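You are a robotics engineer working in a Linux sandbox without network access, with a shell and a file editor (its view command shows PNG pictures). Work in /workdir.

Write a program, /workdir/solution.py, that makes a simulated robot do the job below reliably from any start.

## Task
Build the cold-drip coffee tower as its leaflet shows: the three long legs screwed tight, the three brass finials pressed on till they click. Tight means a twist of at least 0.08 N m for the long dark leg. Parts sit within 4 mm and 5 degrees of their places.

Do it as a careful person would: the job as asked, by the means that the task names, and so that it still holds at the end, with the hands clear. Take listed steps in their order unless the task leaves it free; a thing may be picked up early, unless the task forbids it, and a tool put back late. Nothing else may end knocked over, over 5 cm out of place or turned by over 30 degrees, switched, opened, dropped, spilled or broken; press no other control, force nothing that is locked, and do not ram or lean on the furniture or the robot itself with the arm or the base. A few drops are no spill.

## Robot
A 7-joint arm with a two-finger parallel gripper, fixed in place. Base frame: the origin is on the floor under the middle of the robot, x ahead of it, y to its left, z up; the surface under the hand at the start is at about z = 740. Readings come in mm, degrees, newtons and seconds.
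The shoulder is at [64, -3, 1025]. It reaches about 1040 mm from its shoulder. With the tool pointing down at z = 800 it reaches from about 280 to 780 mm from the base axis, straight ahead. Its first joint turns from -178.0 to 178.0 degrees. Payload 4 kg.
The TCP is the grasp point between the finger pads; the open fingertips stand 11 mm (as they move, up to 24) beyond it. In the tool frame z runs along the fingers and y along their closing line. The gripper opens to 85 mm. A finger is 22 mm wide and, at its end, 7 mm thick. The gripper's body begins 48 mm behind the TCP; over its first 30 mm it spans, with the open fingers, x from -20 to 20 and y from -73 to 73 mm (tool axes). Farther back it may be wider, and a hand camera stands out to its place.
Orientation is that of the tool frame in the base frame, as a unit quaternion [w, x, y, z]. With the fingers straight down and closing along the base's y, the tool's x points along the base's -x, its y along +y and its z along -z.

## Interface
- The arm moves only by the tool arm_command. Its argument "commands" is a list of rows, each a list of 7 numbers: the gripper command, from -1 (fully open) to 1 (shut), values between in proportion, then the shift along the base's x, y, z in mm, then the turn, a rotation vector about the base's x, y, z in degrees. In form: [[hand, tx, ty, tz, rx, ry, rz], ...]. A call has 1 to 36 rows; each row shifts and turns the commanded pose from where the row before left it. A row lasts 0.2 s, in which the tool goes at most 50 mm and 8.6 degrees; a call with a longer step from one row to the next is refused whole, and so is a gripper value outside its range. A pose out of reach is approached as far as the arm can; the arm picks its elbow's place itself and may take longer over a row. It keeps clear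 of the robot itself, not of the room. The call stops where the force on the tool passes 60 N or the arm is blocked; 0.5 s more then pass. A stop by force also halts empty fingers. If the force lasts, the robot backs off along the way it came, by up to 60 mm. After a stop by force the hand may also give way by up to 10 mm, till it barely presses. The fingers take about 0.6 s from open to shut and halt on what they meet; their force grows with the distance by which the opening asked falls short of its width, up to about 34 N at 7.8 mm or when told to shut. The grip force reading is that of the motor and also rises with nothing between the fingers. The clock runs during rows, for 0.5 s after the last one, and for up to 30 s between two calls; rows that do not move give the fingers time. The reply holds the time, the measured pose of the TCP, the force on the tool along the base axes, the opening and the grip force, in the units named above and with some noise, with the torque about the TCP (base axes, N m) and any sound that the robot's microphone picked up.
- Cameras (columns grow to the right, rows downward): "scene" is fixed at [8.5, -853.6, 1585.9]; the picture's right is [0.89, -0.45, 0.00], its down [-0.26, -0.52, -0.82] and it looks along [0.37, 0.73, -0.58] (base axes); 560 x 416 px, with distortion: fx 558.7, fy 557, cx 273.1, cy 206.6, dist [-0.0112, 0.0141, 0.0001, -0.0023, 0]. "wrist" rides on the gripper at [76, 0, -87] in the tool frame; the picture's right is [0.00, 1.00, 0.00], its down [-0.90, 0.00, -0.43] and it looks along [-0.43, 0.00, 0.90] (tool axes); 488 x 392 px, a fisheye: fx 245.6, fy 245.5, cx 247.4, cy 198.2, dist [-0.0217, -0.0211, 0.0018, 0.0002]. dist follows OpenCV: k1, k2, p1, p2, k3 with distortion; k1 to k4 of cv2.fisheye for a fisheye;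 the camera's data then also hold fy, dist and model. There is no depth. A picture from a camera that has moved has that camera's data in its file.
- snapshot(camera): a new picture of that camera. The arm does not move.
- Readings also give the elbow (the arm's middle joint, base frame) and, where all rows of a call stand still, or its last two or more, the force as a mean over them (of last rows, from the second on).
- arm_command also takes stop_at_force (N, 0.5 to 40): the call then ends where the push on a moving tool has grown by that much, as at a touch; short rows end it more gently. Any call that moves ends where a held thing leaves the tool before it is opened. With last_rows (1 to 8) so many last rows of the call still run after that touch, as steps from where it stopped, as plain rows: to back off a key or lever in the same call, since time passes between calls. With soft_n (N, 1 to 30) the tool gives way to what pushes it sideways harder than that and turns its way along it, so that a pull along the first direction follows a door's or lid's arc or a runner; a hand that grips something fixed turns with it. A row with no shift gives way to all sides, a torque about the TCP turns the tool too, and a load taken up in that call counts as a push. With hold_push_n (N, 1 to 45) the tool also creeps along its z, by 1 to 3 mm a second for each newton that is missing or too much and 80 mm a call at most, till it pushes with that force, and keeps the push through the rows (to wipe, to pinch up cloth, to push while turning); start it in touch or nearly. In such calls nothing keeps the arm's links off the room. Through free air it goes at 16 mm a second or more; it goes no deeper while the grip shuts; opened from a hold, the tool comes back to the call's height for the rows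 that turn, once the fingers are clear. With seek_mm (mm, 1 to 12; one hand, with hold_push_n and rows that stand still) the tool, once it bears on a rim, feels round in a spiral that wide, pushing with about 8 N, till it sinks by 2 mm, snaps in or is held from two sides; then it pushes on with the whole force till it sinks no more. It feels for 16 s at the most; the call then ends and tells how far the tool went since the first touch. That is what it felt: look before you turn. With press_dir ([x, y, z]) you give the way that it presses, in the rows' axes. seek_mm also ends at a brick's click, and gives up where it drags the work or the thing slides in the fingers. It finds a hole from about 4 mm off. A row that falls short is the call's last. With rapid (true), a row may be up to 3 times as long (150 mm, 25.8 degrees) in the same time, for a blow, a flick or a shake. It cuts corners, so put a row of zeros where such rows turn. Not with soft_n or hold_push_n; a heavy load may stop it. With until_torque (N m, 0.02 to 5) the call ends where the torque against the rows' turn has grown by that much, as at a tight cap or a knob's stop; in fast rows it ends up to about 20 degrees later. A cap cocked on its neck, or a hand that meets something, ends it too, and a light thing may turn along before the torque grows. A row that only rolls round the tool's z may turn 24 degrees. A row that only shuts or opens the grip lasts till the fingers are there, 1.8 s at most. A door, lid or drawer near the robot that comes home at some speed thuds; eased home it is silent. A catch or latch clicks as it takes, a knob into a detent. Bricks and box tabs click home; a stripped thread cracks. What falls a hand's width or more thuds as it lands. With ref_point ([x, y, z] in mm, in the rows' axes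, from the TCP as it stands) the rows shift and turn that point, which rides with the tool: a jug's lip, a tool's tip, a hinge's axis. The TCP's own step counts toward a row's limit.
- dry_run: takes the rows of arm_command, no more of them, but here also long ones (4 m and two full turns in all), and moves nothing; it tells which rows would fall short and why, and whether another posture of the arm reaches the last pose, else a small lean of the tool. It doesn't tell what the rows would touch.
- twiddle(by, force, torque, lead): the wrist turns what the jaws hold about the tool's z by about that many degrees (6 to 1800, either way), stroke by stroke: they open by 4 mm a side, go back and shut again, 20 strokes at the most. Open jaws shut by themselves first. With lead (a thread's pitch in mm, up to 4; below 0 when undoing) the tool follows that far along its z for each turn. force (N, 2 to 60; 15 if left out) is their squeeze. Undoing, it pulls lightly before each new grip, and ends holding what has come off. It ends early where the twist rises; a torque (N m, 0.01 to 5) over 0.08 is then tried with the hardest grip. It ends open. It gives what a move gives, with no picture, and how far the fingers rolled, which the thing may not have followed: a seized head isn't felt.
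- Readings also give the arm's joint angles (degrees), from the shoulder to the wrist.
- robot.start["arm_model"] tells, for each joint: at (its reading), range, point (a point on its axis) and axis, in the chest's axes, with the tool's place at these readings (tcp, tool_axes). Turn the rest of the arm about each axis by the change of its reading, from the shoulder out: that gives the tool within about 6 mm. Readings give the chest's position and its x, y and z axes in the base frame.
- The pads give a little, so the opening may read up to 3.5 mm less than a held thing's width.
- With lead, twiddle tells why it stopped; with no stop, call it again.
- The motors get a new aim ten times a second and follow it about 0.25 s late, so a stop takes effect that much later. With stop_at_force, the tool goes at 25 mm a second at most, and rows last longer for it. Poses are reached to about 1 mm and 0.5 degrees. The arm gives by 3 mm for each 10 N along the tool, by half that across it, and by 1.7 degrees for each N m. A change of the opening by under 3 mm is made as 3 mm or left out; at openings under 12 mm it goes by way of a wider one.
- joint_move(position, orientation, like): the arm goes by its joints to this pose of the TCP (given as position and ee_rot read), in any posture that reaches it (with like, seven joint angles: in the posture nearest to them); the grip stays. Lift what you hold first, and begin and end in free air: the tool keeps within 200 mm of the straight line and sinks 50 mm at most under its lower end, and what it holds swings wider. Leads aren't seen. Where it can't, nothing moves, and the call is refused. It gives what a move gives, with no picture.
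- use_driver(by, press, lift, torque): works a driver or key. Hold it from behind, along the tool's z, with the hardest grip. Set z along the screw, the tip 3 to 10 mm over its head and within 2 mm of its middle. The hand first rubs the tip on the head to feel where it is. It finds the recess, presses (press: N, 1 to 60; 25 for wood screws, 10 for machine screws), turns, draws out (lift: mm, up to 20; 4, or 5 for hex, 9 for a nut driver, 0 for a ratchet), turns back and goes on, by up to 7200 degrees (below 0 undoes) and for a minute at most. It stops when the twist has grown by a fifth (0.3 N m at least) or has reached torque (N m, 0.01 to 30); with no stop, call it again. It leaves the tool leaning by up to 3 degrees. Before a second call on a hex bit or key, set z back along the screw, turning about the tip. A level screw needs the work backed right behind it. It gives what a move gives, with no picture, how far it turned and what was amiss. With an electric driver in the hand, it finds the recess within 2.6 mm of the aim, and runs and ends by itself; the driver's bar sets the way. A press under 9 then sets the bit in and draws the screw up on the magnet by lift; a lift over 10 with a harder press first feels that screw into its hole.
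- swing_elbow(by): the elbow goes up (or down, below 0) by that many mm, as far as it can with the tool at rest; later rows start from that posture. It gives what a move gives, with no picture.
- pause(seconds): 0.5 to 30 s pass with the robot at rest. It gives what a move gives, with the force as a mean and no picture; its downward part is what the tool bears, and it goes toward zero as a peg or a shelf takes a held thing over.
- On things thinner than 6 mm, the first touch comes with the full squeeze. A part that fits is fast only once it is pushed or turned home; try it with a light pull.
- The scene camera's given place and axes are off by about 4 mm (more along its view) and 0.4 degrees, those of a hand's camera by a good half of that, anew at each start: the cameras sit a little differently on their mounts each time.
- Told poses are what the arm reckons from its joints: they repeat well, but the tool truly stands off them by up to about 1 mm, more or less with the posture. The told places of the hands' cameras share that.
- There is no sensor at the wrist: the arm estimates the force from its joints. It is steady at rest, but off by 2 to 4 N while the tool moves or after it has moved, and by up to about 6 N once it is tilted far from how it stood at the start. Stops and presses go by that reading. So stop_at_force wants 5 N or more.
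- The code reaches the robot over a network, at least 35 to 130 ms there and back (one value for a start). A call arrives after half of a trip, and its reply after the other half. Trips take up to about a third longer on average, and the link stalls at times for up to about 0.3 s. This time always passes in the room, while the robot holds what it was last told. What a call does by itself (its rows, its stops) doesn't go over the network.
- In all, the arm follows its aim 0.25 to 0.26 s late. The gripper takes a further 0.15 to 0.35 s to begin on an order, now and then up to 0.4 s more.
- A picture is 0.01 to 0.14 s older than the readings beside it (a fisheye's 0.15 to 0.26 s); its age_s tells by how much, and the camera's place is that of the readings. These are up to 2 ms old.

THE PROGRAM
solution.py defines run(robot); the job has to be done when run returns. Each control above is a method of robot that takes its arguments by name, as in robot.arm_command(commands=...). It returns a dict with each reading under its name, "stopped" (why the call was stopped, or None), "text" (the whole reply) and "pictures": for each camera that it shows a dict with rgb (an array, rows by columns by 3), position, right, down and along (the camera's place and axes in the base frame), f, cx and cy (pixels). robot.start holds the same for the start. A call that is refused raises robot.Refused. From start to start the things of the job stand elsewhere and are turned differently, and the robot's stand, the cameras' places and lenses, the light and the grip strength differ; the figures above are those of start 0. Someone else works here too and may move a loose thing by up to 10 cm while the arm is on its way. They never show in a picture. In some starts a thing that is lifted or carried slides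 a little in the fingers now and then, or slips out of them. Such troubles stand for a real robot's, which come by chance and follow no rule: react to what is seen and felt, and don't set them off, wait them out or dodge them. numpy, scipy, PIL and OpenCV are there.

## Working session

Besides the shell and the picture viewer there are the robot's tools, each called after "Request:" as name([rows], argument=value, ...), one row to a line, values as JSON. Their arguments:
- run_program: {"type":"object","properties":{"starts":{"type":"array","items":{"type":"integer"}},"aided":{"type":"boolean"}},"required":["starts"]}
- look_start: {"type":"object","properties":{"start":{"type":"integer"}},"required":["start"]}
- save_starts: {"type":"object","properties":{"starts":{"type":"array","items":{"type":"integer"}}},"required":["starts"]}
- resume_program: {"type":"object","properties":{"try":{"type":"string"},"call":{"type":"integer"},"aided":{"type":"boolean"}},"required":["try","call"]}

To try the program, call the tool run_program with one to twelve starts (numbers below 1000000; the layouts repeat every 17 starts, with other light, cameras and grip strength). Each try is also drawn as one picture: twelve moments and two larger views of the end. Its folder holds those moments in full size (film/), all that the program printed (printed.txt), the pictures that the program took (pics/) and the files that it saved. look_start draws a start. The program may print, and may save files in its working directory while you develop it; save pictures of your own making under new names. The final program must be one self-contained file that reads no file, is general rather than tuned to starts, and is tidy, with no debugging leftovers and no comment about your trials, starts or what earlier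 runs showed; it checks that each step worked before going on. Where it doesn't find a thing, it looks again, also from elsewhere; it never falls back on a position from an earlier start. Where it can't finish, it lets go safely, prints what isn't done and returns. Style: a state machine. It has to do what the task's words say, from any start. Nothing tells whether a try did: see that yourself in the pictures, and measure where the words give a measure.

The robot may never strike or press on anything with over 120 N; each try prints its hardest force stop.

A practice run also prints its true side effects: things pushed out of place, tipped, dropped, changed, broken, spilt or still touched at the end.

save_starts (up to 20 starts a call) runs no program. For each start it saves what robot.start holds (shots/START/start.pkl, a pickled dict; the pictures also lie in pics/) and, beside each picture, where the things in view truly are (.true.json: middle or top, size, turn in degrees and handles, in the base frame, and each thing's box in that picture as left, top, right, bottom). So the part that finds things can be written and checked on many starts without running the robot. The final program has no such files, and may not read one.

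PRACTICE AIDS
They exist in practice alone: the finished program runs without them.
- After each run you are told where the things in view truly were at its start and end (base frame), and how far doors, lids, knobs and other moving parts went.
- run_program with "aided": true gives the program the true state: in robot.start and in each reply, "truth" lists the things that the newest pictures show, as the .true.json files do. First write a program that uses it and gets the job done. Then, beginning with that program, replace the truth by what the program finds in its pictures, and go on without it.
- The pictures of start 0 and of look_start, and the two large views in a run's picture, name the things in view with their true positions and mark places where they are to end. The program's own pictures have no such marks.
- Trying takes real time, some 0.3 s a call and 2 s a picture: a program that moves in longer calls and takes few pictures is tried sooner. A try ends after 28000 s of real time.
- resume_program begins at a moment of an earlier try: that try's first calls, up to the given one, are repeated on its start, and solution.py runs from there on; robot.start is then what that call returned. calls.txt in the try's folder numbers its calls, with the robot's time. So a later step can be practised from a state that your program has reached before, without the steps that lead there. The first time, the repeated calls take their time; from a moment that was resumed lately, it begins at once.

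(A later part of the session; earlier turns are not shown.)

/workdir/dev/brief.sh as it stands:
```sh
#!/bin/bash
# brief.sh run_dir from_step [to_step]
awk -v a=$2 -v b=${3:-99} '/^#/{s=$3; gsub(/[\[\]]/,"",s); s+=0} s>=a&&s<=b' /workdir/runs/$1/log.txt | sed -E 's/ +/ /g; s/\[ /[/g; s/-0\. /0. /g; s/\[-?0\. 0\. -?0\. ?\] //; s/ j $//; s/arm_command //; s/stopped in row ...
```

Request:
run_program(starts=[0,1,2,3,4,5,8,9], aided=true)

```text
start 0: the program did not end by itself; ended at 1122 s after 496 calls; force stops 0; side effects: none; picture: runs/016_start0/film.png
truly, at the start (base frame, mm): walnut plate middle [385.0, 465.0, 762.0], turned -88.0 degrees; walnut plate middle [555.0, 470.0, 762.0], turned -88.0 degrees; short black post middle [587.0, 8.0, 806.0], turned -94.0 degrees; short black post middle [583.0, -47.0, 806.0], turned -94.0 degrees; short black post middle [580.0, -102.0, 806.0], turned -94.0 degrees; red banded beaker middle [362.0, 195.0, 777.0], turned 97.0 degrees; red funnel lid middle [372.0, -186.0, 747.0], turned 72.0 degrees; green flanged cylinder middle [458.0, 305.0, 769.0], turned 111.0 degrees; stalked filter disc middle [634.0, 105.0, 775.0], turned -26.0 degrees; blue banded tank middle [560.0, 342.0, 780.0], turned -13.0 degrees; blue tank lid middle [440.0, -94.0, 747.0], turned -66.0 degrees; valve pin middle [337.0, -9.0, 804.0], turned -118.0 degrees; long dark leg middle [657.0, 4.0, 824.0], turned -94.0 degrees; brass finial middle [291.0, -90.0, 750.0], turned 9.0 degrees; long dark leg middle [653.0, -51.0, 824.0], turned -94.0 degrees; brass finial middle [286.0, 94.0, 750.0], turned -138.0 degrees
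truly, at the end (base frame, mm): walnut plate middle [385.0, 465.0, 762.0], turned -88.0 degrees; walnut plate middle [487.0, 146.0, 882.0], turned -90.0 degrees; short black post middle [587.0, 8.0, 806.0], turned -94.0 degrees; short black post middle [583.0, -47.0, 806.0], turned -94.0 degrees; short black post middle [580.0, -102.0, 806.0], turned -94.0 degrees; red banded beaker middle [475.0, 145.0, 800.0], turned 53.0 degrees; red funnel lid middle [476.0, 145.0, 839.0], turned 102.0 degrees; green flanged cylinder middle [475.0, 146.0, 895.0], turned 95.0 degrees; stalked filter disc middle [475.0, 146.0, 905.0], turned -26.0 degrees; blue banded tank middle [560.0, 342.0, 780.0], turned -13.0 degrees; blue tank lid middle [440.0, -94.0, 747.0], turned -66.0 degrees; valve pin middle [337.0, -9.0, 804.0], turned -118.0 degrees; long dark leg middle [533.0, 145.0, 834.0], turned -138.0 degrees; brass finial middle [291.0, -90.0, 750.0], turned 9.0 degrees; long dark leg middle [440.0, 85.0, 834.0], turned -18.0 degrees; brass finial middle [286.0, 94.0, 750.0], turned -138.0 degrees

start 1: the program ran to its end; ended at 24 s after 26 calls; force stops 0; side effects: none; picture: runs/016_start1/film.png
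truly, at the start (base frame, mm): walnut plate middle [420.0, 397.0, 762.0], turned -88.0 degrees; walnut plate middle [590.0, 403.0, 762.0], turned -88.0 degrees; short black post middle [565.0, -48.0, 806.0], turned -88.0 degrees; short black post middle [567.0, -103.0, 806.0], turned -88.0 degrees; short black post middle [569.0, -158.0, 806.0], turned -88.0 degrees; red banded beaker middle [398.0, 38.0, 777.0], turned 177.0 degrees; red funnel lid middle [337.0, -281.0, 747.0], turned 66.0 degrees; green flanged cylinder middle [693.0, 248.0, 769.0], turned -39.0 degrees; stalked filter disc middle [364.0, -112.0, 775.0], turned -173.0 degrees; blue banded tank middle [394.0, 251.0, 780.0], turned 169.0 degrees; blue tank lid middle [725.0, -128.0, 747.0], turned 26.0 degrees; valve pin middle [454.0, -81.0, 804.0], turned -99.0 degrees; long dark leg middle [634.0, -46.0, 824.0], turned -88.0 degrees; brass finial middle [340.0, 113.0, 750.0], turned -139.0 degrees; long dark leg middle [637.0, -101.0, 824.0], turned -88.0 degrees; brass finial middle [432.0, -223.0, 750.0], turned 161.0 degrees
truly, at the end (base frame, mm): walnut plate middle [420.0, 397.0, 762.0], turned -88.0 degrees; walnut plate middle [590.0, 403.0, 762.0], turned -88.0 degrees; short black post middle [565.0, -48.0, 806.0], turned -88.0 degrees; short black post middle [567.0, -103.0, 806.0], turned -88.0 degrees; short black post middle [569.0, -158.0, 806.0], turned -88.0 degrees; red banded beaker middle [398.0, 38.0, 777.0], turned 177.0 degrees; red funnel lid middle [337.0, -281.0, 747.0], turned 66.0 degrees; green flanged cylinder middle [693.0, 248.0, 769.0], turned -39.0 degrees; stalked filter disc middle [364.0, -112.0, 775.0], turned -173.0 degrees; blue banded tank middle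 [394.0, 251.0, 780.0], turned 169.0 degrees; blue tank lid middle [725.0, -128.0, 747.0], turned 26.0 degrees; valve pin middle [454.0, -81.0, 804.0], turned -99.0 degrees; long dark leg middle [634.0, -46.0, 824.0], turned -88.0 degrees; brass finial middle [340.0, 113.0, 750.0], turned -139.0 degrees; long dark leg middle [637.0, -101.0, 824.0], turned -88.0 degrees; brass finial middle [432.0, -223.0, 750.0], turned 161.0 degrees

start 2: the program ran to its end; ended at 1708 s after 827 calls; force stops 0; side effects: none; picture: runs/016_start2/film.png
truly, at the start (base frame, mm): walnut plate middle [321.0, 504.0, 762.0], turned -88.0 degrees; walnut plate middle [491.0, 511.0, 762.0], turned -88.0 degrees; short black post middle [503.0, 36.0, 806.0], turned -85.0 degrees; short black post middle [508.0, -19.0, 806.0], turned -85.0 degrees; short black post middle [513.0, -73.0, 806.0], turned -85.0 degrees; red banded beaker middle [349.0, 135.0, 777.0], turned -174.0 degrees; red funnel lid middle [491.0, -185.0, 747.0], turned -5.0 degrees; green flanged cylinder middle [576.0, 379.0, 769.0], turned -114.0 degrees; stalked filter disc middle [326.0, -144.0, 775.0], turned 161.0 degrees; blue banded tank middle [307.0, 369.0, 780.0], turned 57.0 degrees; blue tank lid middle [732.0, -149.0, 747.0], turned -60.0 degrees; valve pin middle [400.0, -22.0, 804.0], turned -118.0 degrees; long dark leg middle [573.0, 42.0, 824.0], turned -85.0 degrees; brass finial middle [414.0, 52.0, 750.0], turned 39.0 degrees; long dark leg middle [578.0, -12.0, 824.0], turned -85.0 degrees; brass finial middle [315.0, 274.0, 750.0], turned -146.0 degrees
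truly, at the end (base frame, mm): walnut plate middle [321.0, 504.0, 762.0], turned -87.0 degrees; walnut plate middle [487.0, 195.0, 882.0], turned -90.0 degrees; short black post middle [503.0, 36.0, 806.0], turned -85.0 degrees; short black post middle [508.0, -19.0, 806.0], turned -85.0 degrees; short black post middle [513.0, -73.0, 806.0], turned -85.0 degrees; red banded beaker middle [476.0, 195.0, 800.0], turned 156.0 degrees; red funnel lid middle [476.0, 194.0, 839.0], turned 25.0 degrees; green flanged cylinder middle [475.0, 195.0, 895.0], turned -115.0 degrees; stalked filter disc middle [475.0, 193.0, 905.0], turned -139.0 degrees; blue banded tank middle [307.0, 369.0, 780.0], turned 57.0 degrees; blue tank lid middle [732.0, -149.0, 747.0], turned -60.0 degrees; long dark leg middle [533.0, 195.0, 834.0], turned -133.0 degrees; long dark leg middle [440.0, 135.0, 834.0], turned -9.0 degrees; brass finial middle [315.0, 274.0, 750.0], turned -146.0 degrees; long dark leg middle [440.0, 255.0, 834.0], turned -54.0 degrees; brass finial middle [623.0, 219.0, 750.0], turned -112.0 degrees

start 3: the program ran to its end; ended at 1838 s after 934 calls; force stops 0; side effects: none; picture: runs/016_start3/film.png
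truly, at the start (base frame, mm): walnut plate middle [462.0, 553.0, 762.0], turned -91.0 degrees; walnut plate middle [632.0, 550.0, 762.0], turned -91.0 degrees; short black post middle [592.0, 135.0, 806.0], turned -84.0 degrees; short black post middle [597.0, 81.0, 806.0], turned -84.0 degrees; short black post middle [603.0, 26.0, 806.0], turned -84.0 degrees; red banded beaker middle [463.0, 424.0, 777.0], turned 179.0 degrees; red funnel lid middle [398.0, -58.0, 747.0], turned -87.0 degrees; green flanged cylinder middle [422.0, 185.0, 769.0], turned -99.0 degrees; stalked filter disc middle [507.0, 64.0, 775.0], turned -122.0 degrees; blue banded tank middle [410.0, 284.0, 780.0], turned 158.0 degrees; blue tank lid middle [682.0, -64.0, 747.0], turned 143.0 degrees; valve pin middle [412.0, 70.0, 804.0], turned -97.0 degrees; long dark leg middle [662.0, 142.0, 824.0], turned -84.0 degrees; brass finial middle [814.0, 160.0, 750.0], turned 113.0 degrees; long dark leg middle [667.0, 88.0, 824.0], turned -84.0 degrees; brass finial middle [748.0, 343.0, 750.0], turned -172.0 degrees
truly, at the end (base frame, mm): walnut plate middle [462.0, 553.0, 762.0], turned -91.0 degrees; walnut plate middle [587.0, 295.0, 882.0], turned -90.0 degrees; short black post middle [592.0, 135.0, 806.0], turned -84.0 degrees; short black post middle [597.0, 81.0, 806.0], turned -84.0 degrees; short black post middle [602.0, 26.0, 806.0], turned -84.0 degrees; red banded beaker middle [576.0, 295.0, 800.0], turned 135.0 degrees; green flanged cylinder middle [576.0, 295.0, 895.0], turned -129.0 degrees; stalked filter disc middle [576.0, 294.0, 905.0], turned -107.0 degrees; blue banded tank middle [410.0, 284.0, 780.0], turned 158.0 degrees; blue tank lid middle [682.0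, -64.0, 747.0], turned 143.0 degrees; valve pin middle [412.0, 70.0, 804.0], turned -97.0 degrees; long dark leg middle [633.0, 295.0, 834.0], turned -115.0 degrees; brass finial middle [814.0, 160.0, 750.0], turned 113.0 degrees; long dark leg middle [540.0, 235.0, 834.0], turned -114.0 degrees; brass finial middle [748.0, 343.0, 750.0], turned -172.0 degrees; long dark leg middle [540.0, 355.0, 834.0], turned -54.0 degrees

start 4: the program ran to its end; ended at 24 s after 26 calls; force stops 0; side effects: none; picture: runs/016_start4/film.png
truly, at the start (base frame, mm): walnut plate middle [385.0, 533.0, 762.0], turned -94.0 degrees; walnut plate middle [555.0, 522.0, 762.0], turned -94.0 degrees; short black post middle [466.0, 57.0, 806.0], turned -87.0 degrees; short black post middle [469.0, 2.0, 806.0], turned -87.0 degrees; short black post middle [472.0, -53.0, 806.0], turned -87.0 degrees; red banded beaker middle [471.0, 349.0, 777.0], turned 24.0 degrees; red funnel lid middle [411.0, -134.0, 747.0], turned 26.0 degrees; green flanged cylinder middle [320.0, 203.0, 769.0], turned 118.0 degrees; stalked filter disc middle [771.0, 9.0, 775.0], turned 43.0 degrees; blue banded tank middle [365.0, 300.0, 780.0], turned 174.0 degrees; blue tank lid middle [298.0, 94.0, 747.0], turned 1.0 degrees; valve pin middle [352.0, -9.0, 804.0], turned -89.0 degrees; long dark leg middle [535.0, 61.0, 824.0], turned -87.0 degrees; brass finial middle [305.0, 396.0, 750.0], turned 29.0 degrees; long dark leg middle [539.0, 6.0, 824.0], turned -87.0 degrees; brass finial middle [309.0, -114.0, 750.0], turned 71.0 degrees
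truly, at the end (base frame, mm): walnut plate middle [385.0, 533.0, 762.0], turned -94.0 degrees; walnut plate middle [555.0, 522.0, 762.0], turned -94.0 degrees; short black post middle [466.0, 57.0, 806.0], turned -87.0 degrees; short black post middle [469.0, 2.0, 806.0], turned -87.0 degrees; short black post middle [472.0, -53.0, 806.0], turned -87.0 degrees; red banded beaker middle [471.0, 349.0, 777.0], turned 24.0 degrees; red funnel lid middle [411.0, -134.0, 747.0], turned 26.0 degrees; green flanged cylinder middle [320.0, 203.0, 769.0], turned 118.0 degrees; stalked filter disc middle [771.0, 9.0, 775.0], turned 43.0 degrees; blue banded tank middle [365.0, 300.0, 780.0], turned 174.0 degrees; blue tank lid middle [298.0, 94.0, 747.0], turned 1.0 degrees; valve pin middle [352.0, -9.0, 804.0], turned -89.0 degrees; long dark leg middle [535.0, 61.0, 824.0], turned -87.0 degrees; brass finial middle [305.0, 396.0, 750.0], turned 29.0 degrees; long dark leg middle [539.0, 6.0, 824.0], turned -87.0 degrees; brass finial middle [309.0, -114.0, 750.0], turned 71.0 degrees

start 5: the program ran to its end; ended at 1544 s after 863 calls; force stops 0; side effects: none; picture: runs/016_start5/film.png
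truly, at the start (base frame, mm): walnut plate middle [378.0, 504.0, 762.0], turned -86.0 degrees; walnut plate middle [548.0, 515.0, 762.0], turned -86.0 degrees; short black post middle [513.0, 13.0, 806.0], turned -91.0 degrees; short black post middle [512.0, -42.0, 806.0], turned -91.0 degrees; short black post middle [510.0, -97.0, 806.0], turned -91.0 degrees; red banded beaker middle [503.0, 360.0, 777.0], turned 71.0 degrees; red funnel lid middle [350.0, 118.0, 747.0], turned 116.0 degrees; green flanged cylinder middle [399.0, 209.0, 769.0], turned 8.0 degrees; stalked filter disc middle [596.0, -169.0, 775.0], turned -166.0 degrees; blue banded tank middle [409.0, 356.0, 780.0], turned 162.0 degrees; blue tank lid middle [425.0, -150.0, 747.0], turned -87.0 degrees; valve pin middle [413.0, 1.0, 804.0], turned -63.0 degrees; long dark leg middle [582.0, 12.0, 824.0], turned -91.0 degrees; brass finial middle [429.0, 144.0, 750.0], turned -75.0 degrees; long dark leg middle [581.0, -43.0, 824.0], turned -91.0 degrees; brass finial middle [321.0, -139.0, 750.0], turned -115.0 degrees
truly, at the end (base frame, mm): walnut plate middle [378.0, 504.0, 762.0], turned -86.0 degrees; walnut plate middle [548.0, 515.0, 762.0], turned -86.0 degrees; short black post middle [513.0, 13.0, 806.0], turned -92.0 degrees; short black post middle [512.0, -42.0, 806.0], turned -91.0 degrees; short black post middle [510.0, -97.0, 806.0], turned -91.0 degrees; red banded beaker middle [503.0, 360.0, 777.0], turned 71.0 degrees; red funnel lid middle [350.0, 118.0, 747.0], turned 116.0 degrees; green flanged cylinder middle [399.0, 209.0, 769.0], turned 8.0 degrees; stalked filter disc middle [596.0, -169.0, 775.0], turned -166.0 degrees; blue banded tank middle [409.0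, 356.0, 780.0], turned 162.0 degrees; blue tank lid middle [425.0, -150.0, 747.0], turned -87.0 degrees; valve pin middle [413.0, 1.0, 804.0], turned -63.0 degrees; long dark leg middle [581.0, 195.0, 834.0], turned -138.0 degrees; brass finial middle [429.0, 144.0, 750.0], turned -75.0 degrees; long dark leg middle [537.0, 66.0, 767.0], turned -167.0 degrees; brass finial middle [321.0, -139.0, 750.0], turned -115.0 degrees

start 8: the program ran to its end; ended at 2203 s after 1097 calls; force stops 0; side effects: none; picture: runs/016_start8/film.png
truly, at the start (base frame, mm): walnut plate middle [706.0, 111.0, 762.0], turned -133.0 degrees; walnut plate middle [830.0, -5.0, 762.0], turned -133.0 degrees; short black post middle [493.0, -284.0, 806.0], turned -130.0 degrees; short black post middle [458.0, -326.0, 806.0], turned -130.0 degrees; short black post middle [423.0, -369.0, 806.0], turned -130.0 degrees; red banded beaker middle [406.0, -168.0, 777.0], turned -152.0 degrees; red funnel lid middle [616.0, -525.0, 747.0], turned -114.0 degrees; green flanged cylinder middle [660.0, -31.0, 769.0], turned 23.0 degrees; stalked filter disc middle [423.0, -498.0, 775.0], turned 6.0 degrees; blue banded tank middle [471.0, -42.0, 780.0], turned -38.0 degrees; blue tank lid middle [256.0, -405.0, 747.0], turned 131.0 degrees; valve pin middle [309.0, -219.0, 804.0], turned -158.0 degrees; long dark leg middle [547.0, -328.0, 824.0], turned -130.0 degrees; brass finial middle [506.0, -108.0, 750.0], turned -148.0 degrees; long dark leg middle [512.0, -371.0, 824.0], turned -130.0 degrees; brass finial middle [587.0, -441.0, 750.0], turned 12.0 degrees
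truly, at the end (base frame, mm): walnut plate middle [589.0, -171.0, 975.0], turned -135.0 degrees; walnut plate middle [589.0, -171.0, 882.0], turned -135.0 degrees; short black post middle [621.0, -204.0, 938.0], turned -175.0 degrees; short black post middle [513.0, -181.0, 938.0], turned -40.0 degrees; short black post middle [598.0, -95.0, 938.0], turned -95.0 degrees; red banded beaker middle [580.0, -163.0, 800.0], turned -167.0 degrees; red funnel lid middle [580.0, -163.0, 839.0], turned -57.0 degrees; green flanged cylinder middle [580.0, -163.0, 895.0], turned 8.0 degrees; stalked filter disc middle [579.0, -162.0, 905.0], turned 51.0 degrees; blue banded tank middle [471.0, -42.0, 780.0], turned -38.0 degrees; blue tank lid middle [256.0, -405.0, 747.0], turned 131.0 degrees; valve pin middle [309.0, -219.0, 804.0], turned -158.0 degrees; long dark leg middle [621.0, -204.0, 834.0], turned -160.0 degrees; brass finial middle [506.0, -108.0, 750.0], turned -148.0 degrees; long dark leg middle [513.0, -180.0, 834.0], turned -40.0 degrees; brass finial middle [587.0, -441.0, 750.0], turned 12.0 degrees

start 9: the program ran to its end; ended at 1387 s after 698 calls; force stops 0; side effects: none; picture: runs/016_start9/film.png
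truly, at the start (base frame, mm): walnut plate middle [538.0, 521.0, 762.0], turned -99.0 degrees; walnut plate middle [706.0, 495.0, 762.0], turned -99.0 degrees; short black post middle [670.0, 43.0, 806.0], turned -101.0 degrees; short black post middle [659.0, -11.0, 806.0], turned -101.0 degrees; short black post middle [649.0, -65.0, 806.0], turned -101.0 degrees; red banded beaker middle [735.0, 346.0, 777.0], turned 84.0 degrees; red funnel lid middle [629.0, -182.0, 747.0], turned -27.0 degrees; green flanged cylinder middle [611.0, 332.0, 769.0], turned 168.0 degrees; stalked filter disc middle [817.0, -67.0, 775.0], turned -2.0 degrees; blue banded tank middle [491.0, 366.0, 780.0], turned 173.0 degrees; blue tank lid middle [463.0, -97.0, 747.0], turned 171.0 degrees; valve pin middle [492.0, 114.0, 804.0], turned -89.0 degrees; long dark leg middle [738.0, 30.0, 824.0], turned -101.0 degrees; brass finial middle [516.0, 224.0, 750.0], turned 79.0 degrees; long dark leg middle [728.0, -25.0, 824.0], turned -101.0 degrees; brass finial middle [749.0, 156.0, 750.0], turned 69.0 degrees
truly, at the end (base frame, mm): walnut plate middle [538.0, 521.0, 762.0], turned -99.0 degrees; walnut plate middle [706.0, 495.0, 762.0], turned -99.0 degrees; short black post middle [669.0, 43.0, 806.0], turned -101.0 degrees; short black post middle [659.0, -11.0, 806.0], turned -101.0 degrees; short black post middle [649.0, -65.0, 806.0], turned -101.0 degrees; red banded beaker middle [506.0, 187.0, 769.0], turned -135.0 degrees; red funnel lid middle [629.0, -182.0, 747.0], turned -27.0 degrees; stalked filter disc middle [817.0, -67.0, 775.0], turned -2.0 degrees; blue tank lid middle [463.0, -97.0, 747.0], turned 171.0 degrees; valve pin middle [492.0, 112.0, 805.0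], turned -92.0 degrees; long dark leg middle [682.0, 196.0, 834.0], turned -145.0 degrees; brass finial middle [518.0, 225.0, 750.0], turned 77.0 degrees; long dark leg middle [589.0, 135.0, 834.0], turned -130.0 degrees; brass finial middle [547.0, -3.0, 750.0], turned 84.0 degrees; long dark leg middle [588.0, 255.0, 834.0], turned -73.0 degrees; brass finial middle [831.0, 140.0, 750.0], turned -160.0 degrees
```

```bash
cd /workdir; for s in 0 1 2 3 4 5 8 9; do echo "== $s"; grep -n '^>>' runs/016_start$s/log.txt | cut -c1-170 | head -12; done; tail -8 runs/016_start0/log.txt | cut -c1-200; cat runs/016_start0/printed.txt | tail -5 | cut -c1-300
```

```text
== 0
153:>> trouble with part 8: the filter disc is not to be seen in its place
== 1
2:>> trouble with part 1: there is no free way for the hand
5:>> trouble with part 1: there is no free way for the hand
8:>> trouble with part 1: there is no free way for the hand
11:>> trouble with part 1: there is no free way for the hand
14:>> trouble with part 1: there is no free way for the hand
17:>> trouble with part 1: there is no free way for the hand
20:>> trouble with part 1: there is no free way for the hand
23:>> trouble with part 1: there is no free way for the hand
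26:>> trouble with part 1: there is no free way for the hand
28:>> not done: long leg, long leg, long leg, red banded beaker, red funnel lid, walnut plate, green flanged cylinder, filter disc, short post, short post, short post, wa
== 2
153:>> trouble with part 8: the filter disc is not to be seen in its place
159:>> trouble with part 8: the filter disc is not where it was
171:>> trouble with part 8: the filter disc is not where it was
183:>> trouble with part 8: the filter disc is not where it was
195:>> trouble with part 8: the filter disc is not where it was
207:>> trouble with part 8: the filter disc is not where it was
219:>> trouble with part 8: the filter disc is not where it was
231:>> trouble with part 8: the filter disc is not where it was
243:>> trouble with part 8: the filter disc is not where it was
245:>> not done: filter disc, short post, short post, short post, walnut plate, brass finial, brass finial, brass finial, blue banded tank, blue lid, valve pin
== 3
25:>> trouble with part 1: the brass finial is not where it was
169:>> trouble with part 8: the filter disc is not to be seen in its place
175:>> trouble with part 8: the filter disc is not where it was
187:>> trouble with part 8: the filter disc is not where it was
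199:>> trouble with part 8: the filter disc is not where it was
211:>> trouble with part 8: the filter disc is not where it was
223:>> trouble with part 8: the filter disc is not where it was
235:>> trouble with part 8: the filter disc is not where it was
247:>> trouble with part 8: the filter disc is not where it was
259:>> trouble with part 8: the filter disc is not where it was
261:>> not done: filter disc, short post, short post, short post, walnut plate, brass finial, brass finial, brass finial, blue banded tank, blue lid, valve pin
== 4
2:>> trouble with part 1: there is no free way for the hand
5:>> trouble with part 1: there is no free way for the hand
8:>> trouble with part 1: there is no free way for the hand
11:>> trouble with part 1: there is no free way for the hand
14:>> trouble with part 1: there is no free way for the hand
17:>> trouble with part 1: there is no free way for the hand
20:>> trouble with part 1: there is no free way for the hand
23:>> trouble with part 1: there is no free way for the hand
26:>> trouble with part 1: there is no free way for the hand
28:>> not done: long leg, long leg, long leg, red banded beaker, red funnel lid, walnut plate, green flanged cylinder, filter disc, short post, short post, short post, wa
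== 5
84:>> trouble with part 2: the leg does not come tight
110:>> trouble with part 3: the long leg is not where it was
122:>> trouble with part 3: the long leg is not where it was
134:>> trouble with part 3: the long leg is not where it was
146:>> trouble with part 3: the long leg is not where it was
158:>> trouble with part 3: the long leg is not where it was
170:>> trouble with part 3: the long leg is not where it was
182:>> trouble with part 3: the long leg is not where it was
194:>> trouble with part 3: the long leg is not where it was
206:>> trouble with part 3: the long leg is not where it was
208:>> not done: long leg, red banded beaker, red funnel lid, walnut plate, green flanged cylinder, filter disc, short post, short post, short post, walnut plate, brass f
== 8
96:>> trouble with part 5: the arm was stopped on its way: stopped in row 7: the held thing left the tool; the commanded pose is now the measured one
235:>> trouble with part 13: the brass finial is not where it was
241:>> trouble with part 13: the brass finial is not where it was
256:>> trouble with part 13: the brass finial is not where it was
271:>> trouble with part 13: the brass finial is not where it was
286:>> trouble with part 13: the brass finial is not where it was
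301:>> trouble with part 13: the brass finial is not where it was
316:>> trouble with part 13: the brass finial is not where it was
331:>> trouble with part 13: the brass finial is not where it was
346:>> trouble with part 13: the brass finial is not where it was
348:>> not done: brass finial, brass finial, brass finial, blue banded tank, blue lid, valve pin
== 9
124:>> trouble with part 4: the arm was stopped on its way: stopped in row 7: the held thing left the tool; the commanded pose is now the measured one
130:>> trouble with part 4: the red banded beaker is not where it was
140:>> trouble with part 4: no red banded beaker is to be seen
148:>> trouble with part 4: no red banded beaker is to be seen
156:>> trouble with part 4: no red banded beaker is to be seen
164:>> trouble with part 4: no red banded beaker is to be seen
172:>> trouble with part 4: no red banded beaker is to be seen
180:>> trouble with part 4: no red banded beaker is to be seen
188:>> trouble with part 4: no red banded beaker is to be seen
190:>> not done: red banded beaker, red funnel lid, walnut plate, green flanged cylinder, filter disc, short post, short post, short post, walnut plate, brass finial, bra
    #473 arm_command {'hold_push_n': 10} [475.7, 145.4, 951.4] F [-1.1, -0.8, 9.1] o 12.8 ['mean force: [-0.95, -0.67, 9.14]'] 
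#473 t=1081 [7] release filter disc [475.7 145.4 951.4] j 
#475 t=1083 [7] check filter disc [475.6 145.4 951.4] j 
    match green flange 7 v 2 [ 0.  -0.1  0. ] [0. 0. 0.] 416/584 -> [476.  145.9 866. ]
    match filter disc 1 v 2 [-5.2 -2.1  9.6] [-1.7  3.7  0. ] 60/136 -> [470.9 143.8 879.6]
>> trouble with part 8: the filter disc is not to be seen in its place
#483 t=1097 [7] recover filter disc [ 470.3  131.6 1024.1] j 
#486 t=1101 [7] search filter disc [ 470.   131.9 1074.5] j 
```

```bash
cd /workdir; head -3 runs/016_start1/log.txt; head -3 runs/016_start4/log.txt; echo; dev/brief.sh 016_start0 0 7 | sed -n '1,36p;62,200p' | cut -c1-150
```

```text
#0 t=0 [0] survey  [ 454.7  -69.5 1045.3] j 
>> trouble with part 1: there is no free way for the hand
#0 t=0 [0] recover  [ 454.7  -69.5 1045.3] j 
#0 t=0 [0] survey  [ 444.4  -94.5 1089.7] j 
>> trouble with part 1: there is no free way for the hand
#0 t=0 [0] recover  [ 444.4  -94.5 1089.7] j 

#0 t=0 [0] survey [263.5 329.6 986.8]
 match rack 1 v 3 [0. 0.2 0. ] [0. 0. 2.3] 135/240 -> [624. -47.8 740. ]
 match stand 1 v 3 [-1.9 0.7 0. ] [0. 0. -3.3] 158/180 -> [342.1 -7.3 740. ]
 match leaflet 1 v 3 [0. 0. 0.] 0/0 -> [660. 440. 740.]
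 loose 0 missing ['blue lid', 'valve pin', 'long leg', 'blue banded tank', 'filter disc', 'short post', 'red funnel lid', 'green flanged cylinder', 'b
#36 t=47 [0] calibrate [296.9 -507.8 1130. ]
 match base 1 v 6 [-2.3 -5. 0. ] [0. 0. 0.2] 1352/1551 [0.1 1.79 0.46 -0.27 0.3 -0.11] -> [475.7 145. 740. ]
 match rack 1 v 3 [1.6 -3.3 0. ] [0. 0. 1.9] 129/195 -> [619.3 -52.3 740. ]
 match stand 1 v 3 [0.1 -1.2 0. ] [0. 0. 2.6] 143/180 -> [337.8 -10.2 740. ]
 match leaflet 1 v 3 [0. 0. 0.] 0/0 -> [657.7 439. 740. ]
 loose 18 missing [] ['rack', 'stand', 'leaflet']
#56 t=108 [0] prepare long leg [477.7 158.8 917.8]
 match long leg 1 v 1 [-0.6 -0.7 0. ] 58/62 -> [657.3 3.2 754. ]
 plan grip (0, 0, 98) yaw 60 lean 0 spin -45 0.5s
#61 t=141 [0] grasp long leg [684.2 4.1 1019.9]
 match long leg 1 v 1 [0.2 0.4 0. ] 56/61 -> [657.5 3.6 754. ]
 match long leg 1 v 1 [0. 0.4 0. ] [0.2 -0.3 0. ] 39/46 -> [657.1 3.1 754. ]
#75 t=161 [0] carry long leg [657.4 3.5 857.3] j [-4 49 -9 67 8 64 55]
 match long leg 1 v 1 [-0.3 -0.2 -0.3] [-0.1 0.2 0. ] 39/45 -> [534.4 146. 800.7]
 match base 1 v 1 [-0.6 0. 0. ] [0. 0. -0.3] 83/120 -> [475.1 144.9 740. ]
#79 t=169 [0] seat long leg [534.1 146. 903.7] j [16 33 -1 89 1 58 -3]
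 #88 {'stop_at_force': 7.0} [533.6, 144.9, 870.3] F [0.1, -0.2, 1.0] o 17.6 ["row 16: touch 
#88 t=181 [0] release long leg [533.6 144.9 870.3]
#90 t=183 [0] screw long leg [532.6 144.6 870. ]
 #100 twiddle {'by': 520, 'force': 20, 'torque': 0.14, 'lead': 1.0} [532.7, 144.9, 868.8] F [0.4, 0.7, 1.0] o 26.5 ['mean force: [0.54, 0.49, 1.14]', 
 #103 twiddle {'by': 520, 'force': 20, 'torque': 0.14, 'lead': 1.0} [533.2, 144.9, 868.5] F [-0.3, -1.0, 0.5] o 26.5 ['mean force: [-0.28, -0.91, 0.63
 #107 twiddle {'by': 520, 'force': 20, 'torque': 0.14, 'lead': 1.0} [533.1, 145.8, 867.0] F [0.6, -0.6, 0.1] o 26.5 ['mean force: [0.42, -0.75, 0.1]',
#110 t=313 [0] check long leg [533.1 145.4 866.9]
 match base 1 v 2 [0.6 -0.2 0. ] [0. 0. 0.3] 350/469 -> [475.7 144.8 740. ]
 match long leg 1 v 2 [-0.2 0. -2. ] [-0.1 0.1 0. ] 110/115 -> [533.5 144.9 761. ]
 true-est [-0.6 0. 0.5] z [763.0, 904.0] tilt 0
#118 t=329 [1] prepare long leg [526.5 131.8 986.1]
 match long leg 1 v 1 [-0.8 -0.5 0. ] 58/62 -> [653.8 -51.9 754. ]
 plan grip (0, 0, 98) yaw -60 lean 0 spin -285 0.8s
#122 t=337 [1] grasp long leg [681.1 -54. 1020. ]
 match long leg 1 v 1 [0. 0.1 0. ] 57/61 -> [653.8 -51.8 754. ]
 #218 {'stop_at_force': 7.0} [440.7, 205.1, 870.8] F [-0.7, 1.0, 1.8] o 17.6 ["row 15: touch 
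#218 t=584 [2] release long leg [440.7 205.1 870.8]
#220 t=586 [2] screw long leg [441.1 205. 870.8]
 #230 twiddle {'by': 520, 'force': 20, 'torque': 0.14, 'lead': 1.0} [440.4, 204.6, 869.1] F [0.9, -1.2, 1.2] o 26.5 ['mean force: [0.85, -1.16, 1.01]'
 #240 twiddle {'by': 520, 'force': 20, 'torque': 0.14, 'lead': 1.0} [440.5, 204.5, 867.4] F [0.8, -0.4, 0.4] o 26.5 ['mean force: [0.77, -0.44, 0.43]'
 #247 twiddle {'by': 520, 'force': 20, 'torque': 0.14, 'lead': 1.0} [440.2, 205.2, 866.0] F [0.2, -0.1, -0.3] o 27.3 ['mean force: [0.33, 0.07, -0.19]
#250 t=725 [2] check long leg [440.3 205.3 866.1]
 match long leg 3 v 2 [0.1 0.3 0. ] 570/655 -> [441.1 84.8 763. ]
 match long leg 1 v 2 [-0.4 0.1 -2.2] 108/114 -> [440.8 205.3 760.8]
 true-est [92.2 -60.2 0.5] z [763.0, 904.0] tilt 0
#258 t=741 [3] prepare red banded beaker [436.4 191.7 986.9]
 match red banded b 1 v 1 [0.1 0.2 0. ] 55/60 -> [362.2 194.4 740. ]
 plan grip (0, 0, 64) yaw 45 lean -8 spin -45 3.1s
#262 t=747 [3] grasp red banded beaker [375. 202.1 941.6]
 match red banded b 1 v 1 [0. 0.2 0. ] 60/60 -> [362.2 194.6 740. ]
 match red banded b 1 v 1 [0. 0.2 -0.2] [0. -0.2 0. ] 40/40 -> [362.3 194.3 740.2]
#282 t=772 [3] carry red banded beaker [363.3 195.4 812.2] j [35 32 1 114 1 42 10]
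 match red banded b 1 v 1 [0.1 -0.1 -0.2] [0. -0.1 0. ] 35/35 -> [476.2 145.3 796.2]
 match long leg 4 v 1 [-0.2 -0.1 0. ] 166/178 -> [440.6 205.1 763. ]
#286 t=780 [3] seat red banded beaker [477.6 145.4 868.1] j [25 34 12 95 -10 59 -9]
 #295 {'stop_at_force': 7.0} [476.9, 145.3, 835.4] F [-0.3, -0.5, 1.6] o 57.5 ["row 15: touch 
#295 t=792 [3] release red banded beaker [476.9 145.3 835.4]
#297 t=794 [3] check red banded beaker [476.9 145.3 835.4]
 match long leg 4 v 2 [0.1 0.2 0. ] [0. 0. -0.1] 660/765 -> [440.7 205.2 763. ]
 match red banded b 1 v 2 [-0.4 0.3 0.2] [0.3 0.5 0. ] 97/120 -> [475.5 145.4 763.2]
 true-est [-0.8 -0.2 -0.5] z [763.0, 838.0] tilt 0
#305 t=807 [4] prepare red funnel lid [469.3 131.6 921.5]
 match red funnel l 1 v 1 [-0.3 0.3 0. ] 72/72 -> [372.8 -186. 740. ]
 plan grip (0, 0, 12) yaw -30 lean -15 spin -330 1.6s
#309 t=817 [4] grasp red funnel lid [377.5 -188.5 883.3]
 match red funnel l 1 v 1 [-0.2 0. 0. ] 64/72 -> [372.6 -186. 740. ]
 match red funnel l 1 v 1 [-0.5 -0.1 0.2] [0. 0.3 0. ] 39/56 -> [372. -186.1 739.9]
#334 t=845 [4] carry red funnel lid [373.9 -187.3 769. ] j [-16 43 21 107 -18 48 18]
 match red funnel l 1 v 1 [0. 0. -0.2] 36/52 -> [475.1 145.1 863.8]
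 match red banded b 5 v 1 [-0.3 0.1 0. ] [0. 0. 0.1] 276/312 -> [475.5 145.3 763. ]
#338 t=856 [4] seat red funnel lid [477.6 144.9 892.7] j [23 37 13 86 -12 73 -8]
 #347 {'stop_at_force': 7.0} [478.1, 144.6, 861.2] F [0.3, -1.0, 2.0] o 56.7 ["row 14: touch 
#347 t=868 [4] release red funnel lid [478.1 144.6 861.2]
#349 t=870 [4] check red funnel lid [478.1 144.6 861.2]
 match red banded b 5 v 2 [0.3 -0.1 0. ] 563/688 -> [475.8 145.2 763. ]
 match red funnel l 1 v 2 [0.9 -0.3 0.3] [0.8 0. 0. ] 139/144 -> [476.7 144.8 832.3]
 true-est [-0.7 0.3 -0.5] z [832.0, 847.0] tilt 0
#357 t=883 [5] prepare walnut plate [469.3 132.3 930.3]
 match walnut plate 1 v 1 [-0.1 -0.7 0. ] [0. 0. 0.1] 163/184 -> [544.6 469.9 758. ]
 plan grip (0, 48.2, 4) yaw 2 lean 8 spin 0 0.6s
#361 t=892 [5] grasp walnut plate [548.1 472.8 894.1]
 match walnut plate 1 v 1 [0.1 0.1 0. ] [0. 0. -0.1] 141/146 -> [544.7 470. 758. ]
 match walnut plate 1 v 1 [0.3 0.6 0. ] [-0.1 0. -0.3] 104/112 -> [545.1 469.6 758.1]
#378 t=912 [5] carry walnut plate [540.7 518.3 776. ] j [54 66 12 46 -6 63 -45]
 match walnut plate 1 v 1 [0.2 0. -0.1] [-0.1 -0.1 0. ] 104/114 -> [475.5 -20.3 974.7]
 match red funnel l 6 v 1 [-0.2 0.5 0. ] [0. 0. -0.1] 278/340 -> [476.4 145.2 832. ]
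 match walnut plate 1 v 1 [-0.4 -0.1 0. ] [0.1 0. 0. ] 104/111 -> [476.2 145.1 928.2]
#386 t=933 [5] seat walnut plate [473.8 193.8 946.4] j [36 21 12 102 -1 51 -25]
 #395 {'stop_at_force': 7.0} [473.3, 194.5, 896.1] F [0.6, -1.4, 1.7] o 52.1 ["row 33: touch 
#395 t=948 [5] release walnut plate [473.3 194.5 896.1]
#397 t=950 [5] check walnut plate [473.2 194.4 896. ]
 match red funnel l 6 v 2 [0.1 -0.3 0. ] [0. 0. -0.1] 146/181 -> [476.5 144.9 832. ]
 match walnut plate 1 v 2 [-0.3 0.6 -0.1] [0. 0.1 0.3] 330/366 -> [475.4 145.8 877.9]
 true-est [-0.1 0.3 0. ] z [878.0, 886.0] tilt 0
#405 t=963 [6] prepare green flanged cylinder [469.5 132.6 968.5]
 match green flange 1 v 1 [0.8 -0.6 0. ] 55/60 -> [459.5 304.3 740. ]
 plan grip (0, 0, 45) yaw 30 lean 0 spin -15 0.5s
#409 t=970 [6] grasp green flanged cylinder [468.7 312.4 925.2]
 match green flange 1 v 1 [-0.2 0. 0. ] 53/60 -> [459.2 304.3 740. ]
 match green flange 1 v 1 [0. 0.1 0.1] 37/42 -> [459.2 304.4 739.9]
#419 t=983 [6] carry green flanged cylinder [459.4 304.7 791.4] j [40 43 5 94 -4 43 -4]
 match green flange 1 v 1 [-0.1 0.1 1.1] [-0.1 -0.8 0. ] 31/42 -> [474.9 145.9 909.7]
 match walnut plate 6 v 1 [0.1 -0.1 0. ] [0. 0. 0.3] 133/155 -> [475.6 145.7 878. ]
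#423 t=992 [6] seat green flanged cylinder [476. 146.2 962.3] j [28 22 12 95 -5 63 0]
 #432 {'stop_at_force': 7.0} [476.3, 146.2, 917.5] F [0.3, 0.1, 1.4] o 45.6 ["row 30: touch 
#432 t=1006 [6] release green flanged cylinder [476.3 146.2 917.5]
#434 t=1008 [6] check green flanged cylinder [476.4 146.2 917.5]
 match walnut plate 6 v 2 [0.2 0.1 0. ] [0. 0. -0.1] 353/524 -> [475.8 145.8 878. ]
 match green flange 1 v 2 [0.5 0.3 0.5] [0.5 -0.4 0. ] 103/120 -> [476.3 146.1 866.5]
 true-est [-1.1 0.1 0. ] z [866.0, 924.0] tilt 0
#442 t=1023 [7] prepare filter disc [470.3 132.4 1004.8]
 match filter disc 1 v 1 [0.3 -0.7 0. ] 53/68 -> [635. 104.3 740. ]
 plan grip (0, 0, 63) yaw 15 lean 0 spin 0 4.4s
#446 t=1030 [7] grasp filter disc [648.7 107.9 937.6]
 match filter disc 1 v 1 [-0.5 0.1 0. ] 61/68 -> [634.5 104.4 740. ]
 match filter disc 1 v 1 [0.3 0.2 -0.1] [-0.2 0.5 0. ] 41/47 -> [635.4 104.3 740.1]
#458 t=1047 [7] carry filter disc [634.4 104.6 821.4] j [17 49 13 74 -11 58 12]
 match filter disc 1 v 1 [0.4 -0.1 -1.8] [0.1 0.5 0. ] 45/48 -> [477. 146.4 950.5]
 match green flange 7 v 1 [-0.1 0.1 0. ] 199/249 -> [476. 146. 866.]
#462 t=1057 [7] seat filter disc [476.1 145.8 1030. ] j [28 19 14 86 -5 75 0]
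 #472 {'stop_at_force': 7.0} [475.6, 145.3, 951.6] F [1.0, -0.1, -0.1] o 12.8 ["row 25: touch 
 #473 {'hold_push_n': 10} [475.7, 145.4, 951.4] F [-1.1, -0.8, 9.1] o 12.8 ['mean force: [-0.95, -0.67, 9.14]'] 
#473 t=1081 [7] release filter disc [475.7 145.4 951.4]
#475 t=1083 [7] check filter disc [475.6 145.4 951.4]
 match green flange 7 v 2 [0. -0.1 0. ] 416/584 -> [476. 145.9 866. ]
 match filter disc 1 v 2 [-5.2 -2.1 9.6] [-1.7 3.7 0. ] 60/136 -> [470.9 143.8 879.6]
>> trouble with part 8: the filter disc is not to be seen in its place
#483 t=1097 [7] recover filter disc [470.3 131.6 1024.1]
#486 t=1101 [7] search filter disc [470. 131.9 1074.5]
```

```bash
cd /workdir; cat runs/016_start0/printed.txt | tail -3; tail -3 runs/016_start0/calls.txt | cut -c1-200; ls runs/016_start0; free -m; dmesg 2>/dev/null | tail -3; cat /sys/fs/cgroup/memory.events 2>/dev/null; echo; W=330 dev/brief.sh 016_start5 1 1 | grep -v twiddle | cut -c1-170; grep twiddle runs/016_start5/log.txt | sed -E 's/\{.*\}//; s/.mean force[^]]*\]., //' | cut -c1-220 | head -12; dev/brief.sh 016_start5 2 2 | head -20
```

```text
494 1120.6 s arm_command
495 1121.6 s arm_command
496 1121.7 s snapshot
calls.txt
film
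film.png
log.txt
pics
printed.txt
rec.pkl
solution.py
               total        used        free      shared  buff/cache   available
Mem:            3984         341        3671          13         190        3643
Swap:              0           0           0

#127 t=333 [1] prepare long leg [576.8 181.8 986.3]
 match long leg 1 v 1 [-0.7 0.1 0. ] 59/62 -> [581.1 -42.4 754. ]
 plan grip (0, 0, 98) yaw -60 lean 0 spin -285 0.6s
#131 t=341 [1] grasp long leg [608.4 -44.5 1019.9]
 match long leg 1 v 1 [-0.1 -0.1 0. ] 54/61 -> [581.1 -42.5 754. ]
 match long leg 1 v 1 [-0.1 0. -0.1] [-0.1 0.1 0. ] 42/46 -> [581. -42.5 754.1]
#155 t=369 [1] carry long leg [581.1 -42. 857.2] j [6 40 19 87 -15 56 -44]
 match long leg 1 v 1 [0.2 -0.3 -0.1] [0.1 1.3 0. ] 33/46 -> [492.8 137.3 800.4]
 match long leg 2 v 1 [-0.3 0. 0. ] [0. 0. -0.1] 235/272 -> [582.4 196.1 763. ]
#159 t=378 [1] seat long leg [490.3 136. 903.4] j [17 28 0 98 0 54 -2]
 #168 {'stop_at_force': 7.0} [490.1, 135.3, 877.1] F [-0.5, -0.8, 0.3] o 17.6 ["row 8: touch 
 #169 {'hold_push_n': 10} [490.2, 135.3, 877.1] F [-3.3, -1.8, 10.2] o 17.6 ['mean force: [-2.93, -1.71, 9.43]'] 
 match long leg 1 v 1 [0.1 -0.1 0.7] [0.2 0.8 0. ] 36/47 -> [492. 136.3 773.4]
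 #178 {'stop_at_force': 7.0} [491.3, 135.2, 877.0] F [-0.3, -0.7, 1.0] o 17.6 ["row 9: touch 
 #179 {'hold_push_n': 10} [491.9, 135.6, 877.2] F [-1.1, -0.8, 10.2] o 17.6 ['mean force: [-1.23, -0.92, 9.34]'] 
 match long leg 1 v 1 [0. -0.2 -1. ] [0.1 0.3 0. ] 36/47 -> [492.4 136.3 774.6]
 #190 {'stop_at_force': 7.0} [490.3, 136.3, 876.9] F [-0.7, -1.3, 1.4] o 17.6 ["row 9: touch 
 #191 {'hold_push_n': 10} [491.0, 136.3, 877.3] F [-1.6, -2.3, 9.9] o 17.6 ['mean force: [-1.49, -2.2, 8.95]'] 
 match long leg 1 v 1 [0. -0.1 0. ] [-0.2 0.2 0. ] 37/47 -> [492.1 136.9 774.5]
 #199 {'stop_at_force': 7.0} [489.5, 136.0, 877.1] F [-0.1, -1.4, 1.3] o 17.6 ["row 10: touch 
 #200 {'hold_push_n': 10} [489.7, 136.2, 877.1] F [-1.1, -2.6, 9.5] o 17.6 ['mean force: [-0.76, -2.44, 8.78]'] 
 match long leg 1 v 1 [0. 0.3 0. ] [-0.3 0.5 0. ] 37/47 -> [491.9 136.9 774.3]
 #213 {'stop_at_force': 7.0} [489.7, 134.6, 877.1] F [0.1, 0.0, 0.3] o 17.6 ["row 9: touch 
 #214 {'hold_push_n': 10} [490.9, 135.6, 877.0] F [-0.7, -1.2, 10.4] o 17.6 ['mean force: [-0.46, -0.69, 9.14]'] 
 match long leg 1 v 1 [-0.1 0. 0.7] [0.2 0.5 0. ] 36/48 -> [491.8 136.5 773.6]
 #222 {'stop_at_force': 7.0} [491.1, 134.6, 877.1] F [-0.1, -1.2, -0.6] o 17.6 ["row 10: touch 
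 #223 {'hold_push_n': 10} [491.3, 134.7, 877.0] F [-0.2, -0.9, 9.9] o 17.6 ['mean force: [-0.25, -0.85, 9.09]'] 
 match long leg 1 v 1 [0. -0.2 0.5] [0.2 0.5 0. ] 37/48 -> [492. 136.1 773. ]
 #229 {'stop_at_force': 7.0} [491.3, 134.9, 876.9] F [-0.4, 0.0, -0.8] o 17.6 ["row 9: touch 
 #230 {'hold_push_n': 10} [492.0, 135.1, 876.9] F [-1.3, -0.3, 9.8] o 17.6 ['mean force: [-1.38, -0.15, 9.13]'] 
 match long leg 1 v 1 [-0.2 0.2 1. ] [0.1 0. 0. ] 37/48 -> [491.8 135.7 771.9]
 #237 {'stop_at_force': 7.0} [491.0, 135.8, 877.0] F [-2.0, -1.5, 0.3] o 17.6 ["row 10: touch 
 #238 {'hold_push_n': 10} [491.2, 135.9, 876.8] F [-4.5, -2.3, 9.8] o 17.6 ['mean force: [-4.53, -2.65, 9.24]'] 
 match long leg 1 v 1 [0. -0.2 -0.7] [-0.1 0.8 0. ] 37/48 -> [491.5 136.7 772.4]
 #251 {'stop_at_force': 7.0} [488.2, 137.5, 876.7] F [0.7, -3.3, 0.0] o 17.6 ["row 7: touch 
 #252 {'hold_push_n': 10} [488.4, 137.5, 876.6] F [-3.2, -4.0, 10.1] o 17.6 ['mean force: [-2.97, -3.95, 9.66]'] 
 match long leg 1 v 1 [-0.1 -0.2 -0.7] [0. 0.4 0. ] 35/48 -> [489. 138.5 772.9]
 #260 {'stop_at_force': 7.0} [488.9, 136.7, 876.8] F [-0.6, -0.8, 1.1] o 17.6 ["row 9: touch 
 #261 {'hold_push_n': 10} [489.4, 136.6, 876.4] F [-2.2, -0.1, 10.2] o 17.6 ['mean force: [-1.69, -0.02, 8.94]'] 
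 match long leg 1 v 1 [-0.2 0.1 -0.3] [0.1 0.5 0. ] 36/47 -> [489.3 138. 773.1]
 #274 {'stop_at_force': 7.0} [488.2, 134.4, 876.9] F [-0.3, 1.0, 0.1] o 17.6 ["row 10: touch 
 #275 {'hold_push_n': 10} [489.2, 135.3, 876.6] F [-1.1, 1.2, 10.8] o 17.6 ['mean force: [-1.09, 1.28, 9.2]'] 
 match long leg 1 v 1 [-0.2 0.1 2.1] [0.2 0. 0. ] 34/48 -> [488.7 137.5 771.3]
 #288 {'stop_at_force': 7.0} [492.7, 134.3, 867.7] F [-1.0, -0.3, 0.3] o 17.6 ["row 19: touch 
#288 t=522 [1] release long leg [492.7 134.3 867.7]
#290 t=524 [1] screw long leg [492.8 134.2 867.8]
>> trouble with part 2: the leg does not come tight
#321 t=562 [1] recover long leg [490.2 135.9 870.3]
#324 t=565 [1] search long leg [490.3 136.6 921. ]
 loose 17 missing [] ['rack', 'stand', 'leaflet']
#334 t=587 [1] prepare long leg [489.8 171.1 1055.4]
 match long leg 1 v 1 [2.1 -1.4 0. ] 41/51 -> [583. -98.8 754. ]
 plan grip (0, 0, 98) yaw -30 lean 0 spin -315 3.1s
#339 t=600 [1] grasp long leg [518.3 -67.5 1142.7]
 match long leg 1 v 1 [-2.5 0.8 0. ] 57/61 -> [580.5 -98. 754. ]
 match long leg 1 v 1 [-0.8 0. -0.1] [-0.1 0.2 0. ] 39/44 -> [580.1 -97.8 754.1]
#357 t=626 [1] carry long leg [580.7 -98. 857.1] j [1 41 20 85 -16 57 -7]
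 match long leg 1 v 1 [0. -0.3 0. ] [0. -0.1 0. ] 33/46 -> [490.1 135.6 799.4]
 match long leg 2 v 1 [-1.5 -0.4 0. ] [0. 0. -1.3] 232/277 -> [580.9 195.7 763. ]
#361 t=636 [1] seat long leg [491.1 136. 902.4] j [24 28 10 98 -5 55 2]
 #370 {'stop_at_force': 7.0} [487.7, 137.6, 870.0] F [0.0, -0.4, -0.7] o 17.9 ["row 16: touch 
#370 t=647 [1] release long leg [487.7 137.6 870. ]
#372 t=649 [1] screw long leg [488. 138.6 870.1]
#394 t=779 [1] check long leg [487. 137.7 866.4]
 match long leg 2 v 2 [0.1 0.5 0. ] 449/556 -> [581. 196.2 763. ]
 match long leg 1 v 2 [-0.5 0.1 -1.2] 114/116 -> [486.9 138.1 761.8]
 true-est [94.1 56.9 0.5] z [763.0, 904.0] tilt 0
    #100 twiddle  [583.1, 195.6, 869.7] F [-0.6, 0.5, -0.4] o 26.5 ['fingers rolled: 520.0', 'strokes: 4'] [ 34.  44.  24.  78. -19.  62. -86.]
    #106 twiddle  [583.1, 196.1, 867.8] F [-0.5, -0.1, 0.2] o 26.5 ['fingers rolled: 520.0', 'strokes: 4'] [ 32.  44.  22.  77. -17.  62. -88.]
    #116 twiddle  [583.0, 196.3, 866.8] F [-0.4, -0.2, 1.0] o 26.5 ['fingers rolled: 392.0', 'strokes: 4', 'stopped: the twist at the wrist rose to the torque asked for'] [ 32.  44.  21.  78. -16.  61. -88.]
    #299 twiddle  [490.1, 136.0, 870.1] F [0.8, -0.5, -1.5] o 0.0 ['fingers rolled: 0.0', 'strokes: 0', 'stopped: the jaws are shut, and hold nothing'] [  6.  32. -17. 100.  12.  49.  49.]
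    #301 twiddle  [490.2, 136.0, 870.1] F [0.0, -0.4, -1.3] o 0.0 ['fingers rolled: 0.0', 'strokes: 0', 'stopped: the jaws are shut, and hold nothing'] [  6.  32. -18. 100.  12.  50.  49.]
    #303 twiddle  [490.2, 135.9, 870.1] F [-0.2, -0.4, -1.3] o 0.0 ['fingers rolled: 0.0', 'strokes: 0', 'stopped: the jaws are shut, and hold nothing'] [  6.  32. -18. 100.  12.  50.  49.]
    #306 twiddle  [490.3, 136.2, 870.4] F [-0.9, -0.7, -0.1] o 0.0 ['fingers rolled: 0.0', 'strokes: 0', 'stopped: the jaws are shut, and hold nothing'] [  6.  32. -17. 100.  12.  50.  49.]
    #316 twiddle  [490.9, 135.7, 870.1] F [0.0, 0.3, 0.0] o 0.0 ['fingers rolled: 0.0', 'strokes: 0', 'stopped: the jaws are shut, and hold nothing'] [  5.  32. -17. 100.  12.  49.  49.]
    #321 twiddle  [490.2, 135.9, 870.3] F [-0.5, 1.0, 0.8] o 0.0 ['fingers rolled: 0.0', 'strokes: 0', 'stopped: the jaws are shut, and hold nothing'] [  6.  32. -18. 100.  12.  49.  49.]
    #375 twiddle  [487.2, 137.8, 868.8] F [-0.7, -0.9, -1.2] o 26.5 ['fingers rolled: 520.0', 'strokes: 4'] [ 37.  32.  28. 102. -18.  51. -83.]
    #381 twiddle  [487.2, 137.3, 867.6] F [-0.7, -0.4, 0.4] o 26.5 ['fingers rolled: 520.0', 'strokes: 4'] [ 34.  32.  24. 102. -17.  50. -83.]
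    #391 twiddle  [487.2, 137.9, 866.6] F [0.2, -0.4, -0.1] o 26.5 ['fingers rolled: 386.0', 'strokes: 4', 'stopped: the twist at the wrist rose to the torque asked for'] [ 34.  32.  24. 102. -16.  49. -84.]
#402 t=795 [2] prepare long leg [480.7 123.3 986.9]
 match long leg 1 v 1 [-6.8 2.7 0. ] 9/63 -> [574.1 -95.2 754. ]
>> trouble with part 3: the long leg is not where it was
#406 t=803 [2] recover long leg [606.5 -102.7 1019.6]
#409 t=806 [2] search long leg [606.9 -102.7 1069.5]
 loose 15 missing ['long leg'] ['rack', 'stand', 'leaflet']
#419 t=823 [2] survey long leg [597. -64.3 1047.7]
 match long leg 3 v 11 [0.6 0.2 0. ] [0. 0. 0.1] 2398/2662 -> [487.6 138.3 763. ]
 match rack 1 v 3 [0.6 1.8 0. ] [0. 0. -1.] 170/220 -> [546.7 -38.5 740. ]
 match stand 1 v 3 [0.2 -1.7 0. ] [0. 0. 2.9] 157/173 -> [414.3 1.9 740. ]
 match leaflet 1 v 3 [0. 0. 0.] 0/0 -> [702.1 363.7 740. ]
 loose 16 missing [] ['rack', 'stand', 'leaflet']
#455 t=866 [2] prepare long leg [297.7 -507.8 1130.4]
 match long leg 1 v 1 [-1.1 14.5 0. ] 12/63 -> [636.2 690.8 754. ]
>> trouble with part 3: the long leg is not where it was
#462 t=899 [2] recover long leg [569.2 597. 992.4]
#465 t=902 [2] search long leg [569.3 596.2 1041.8]
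 loose 15 missing ['long leg'] ['rack', 'stand', 'leaflet']
#475 t=914 [2] survey long leg [616.6 563. 1018.9]
 match long leg 3 v 11 [-0.2 0.1 0. ] 2402/2664 -> [487.4 138.4 763. ]
```

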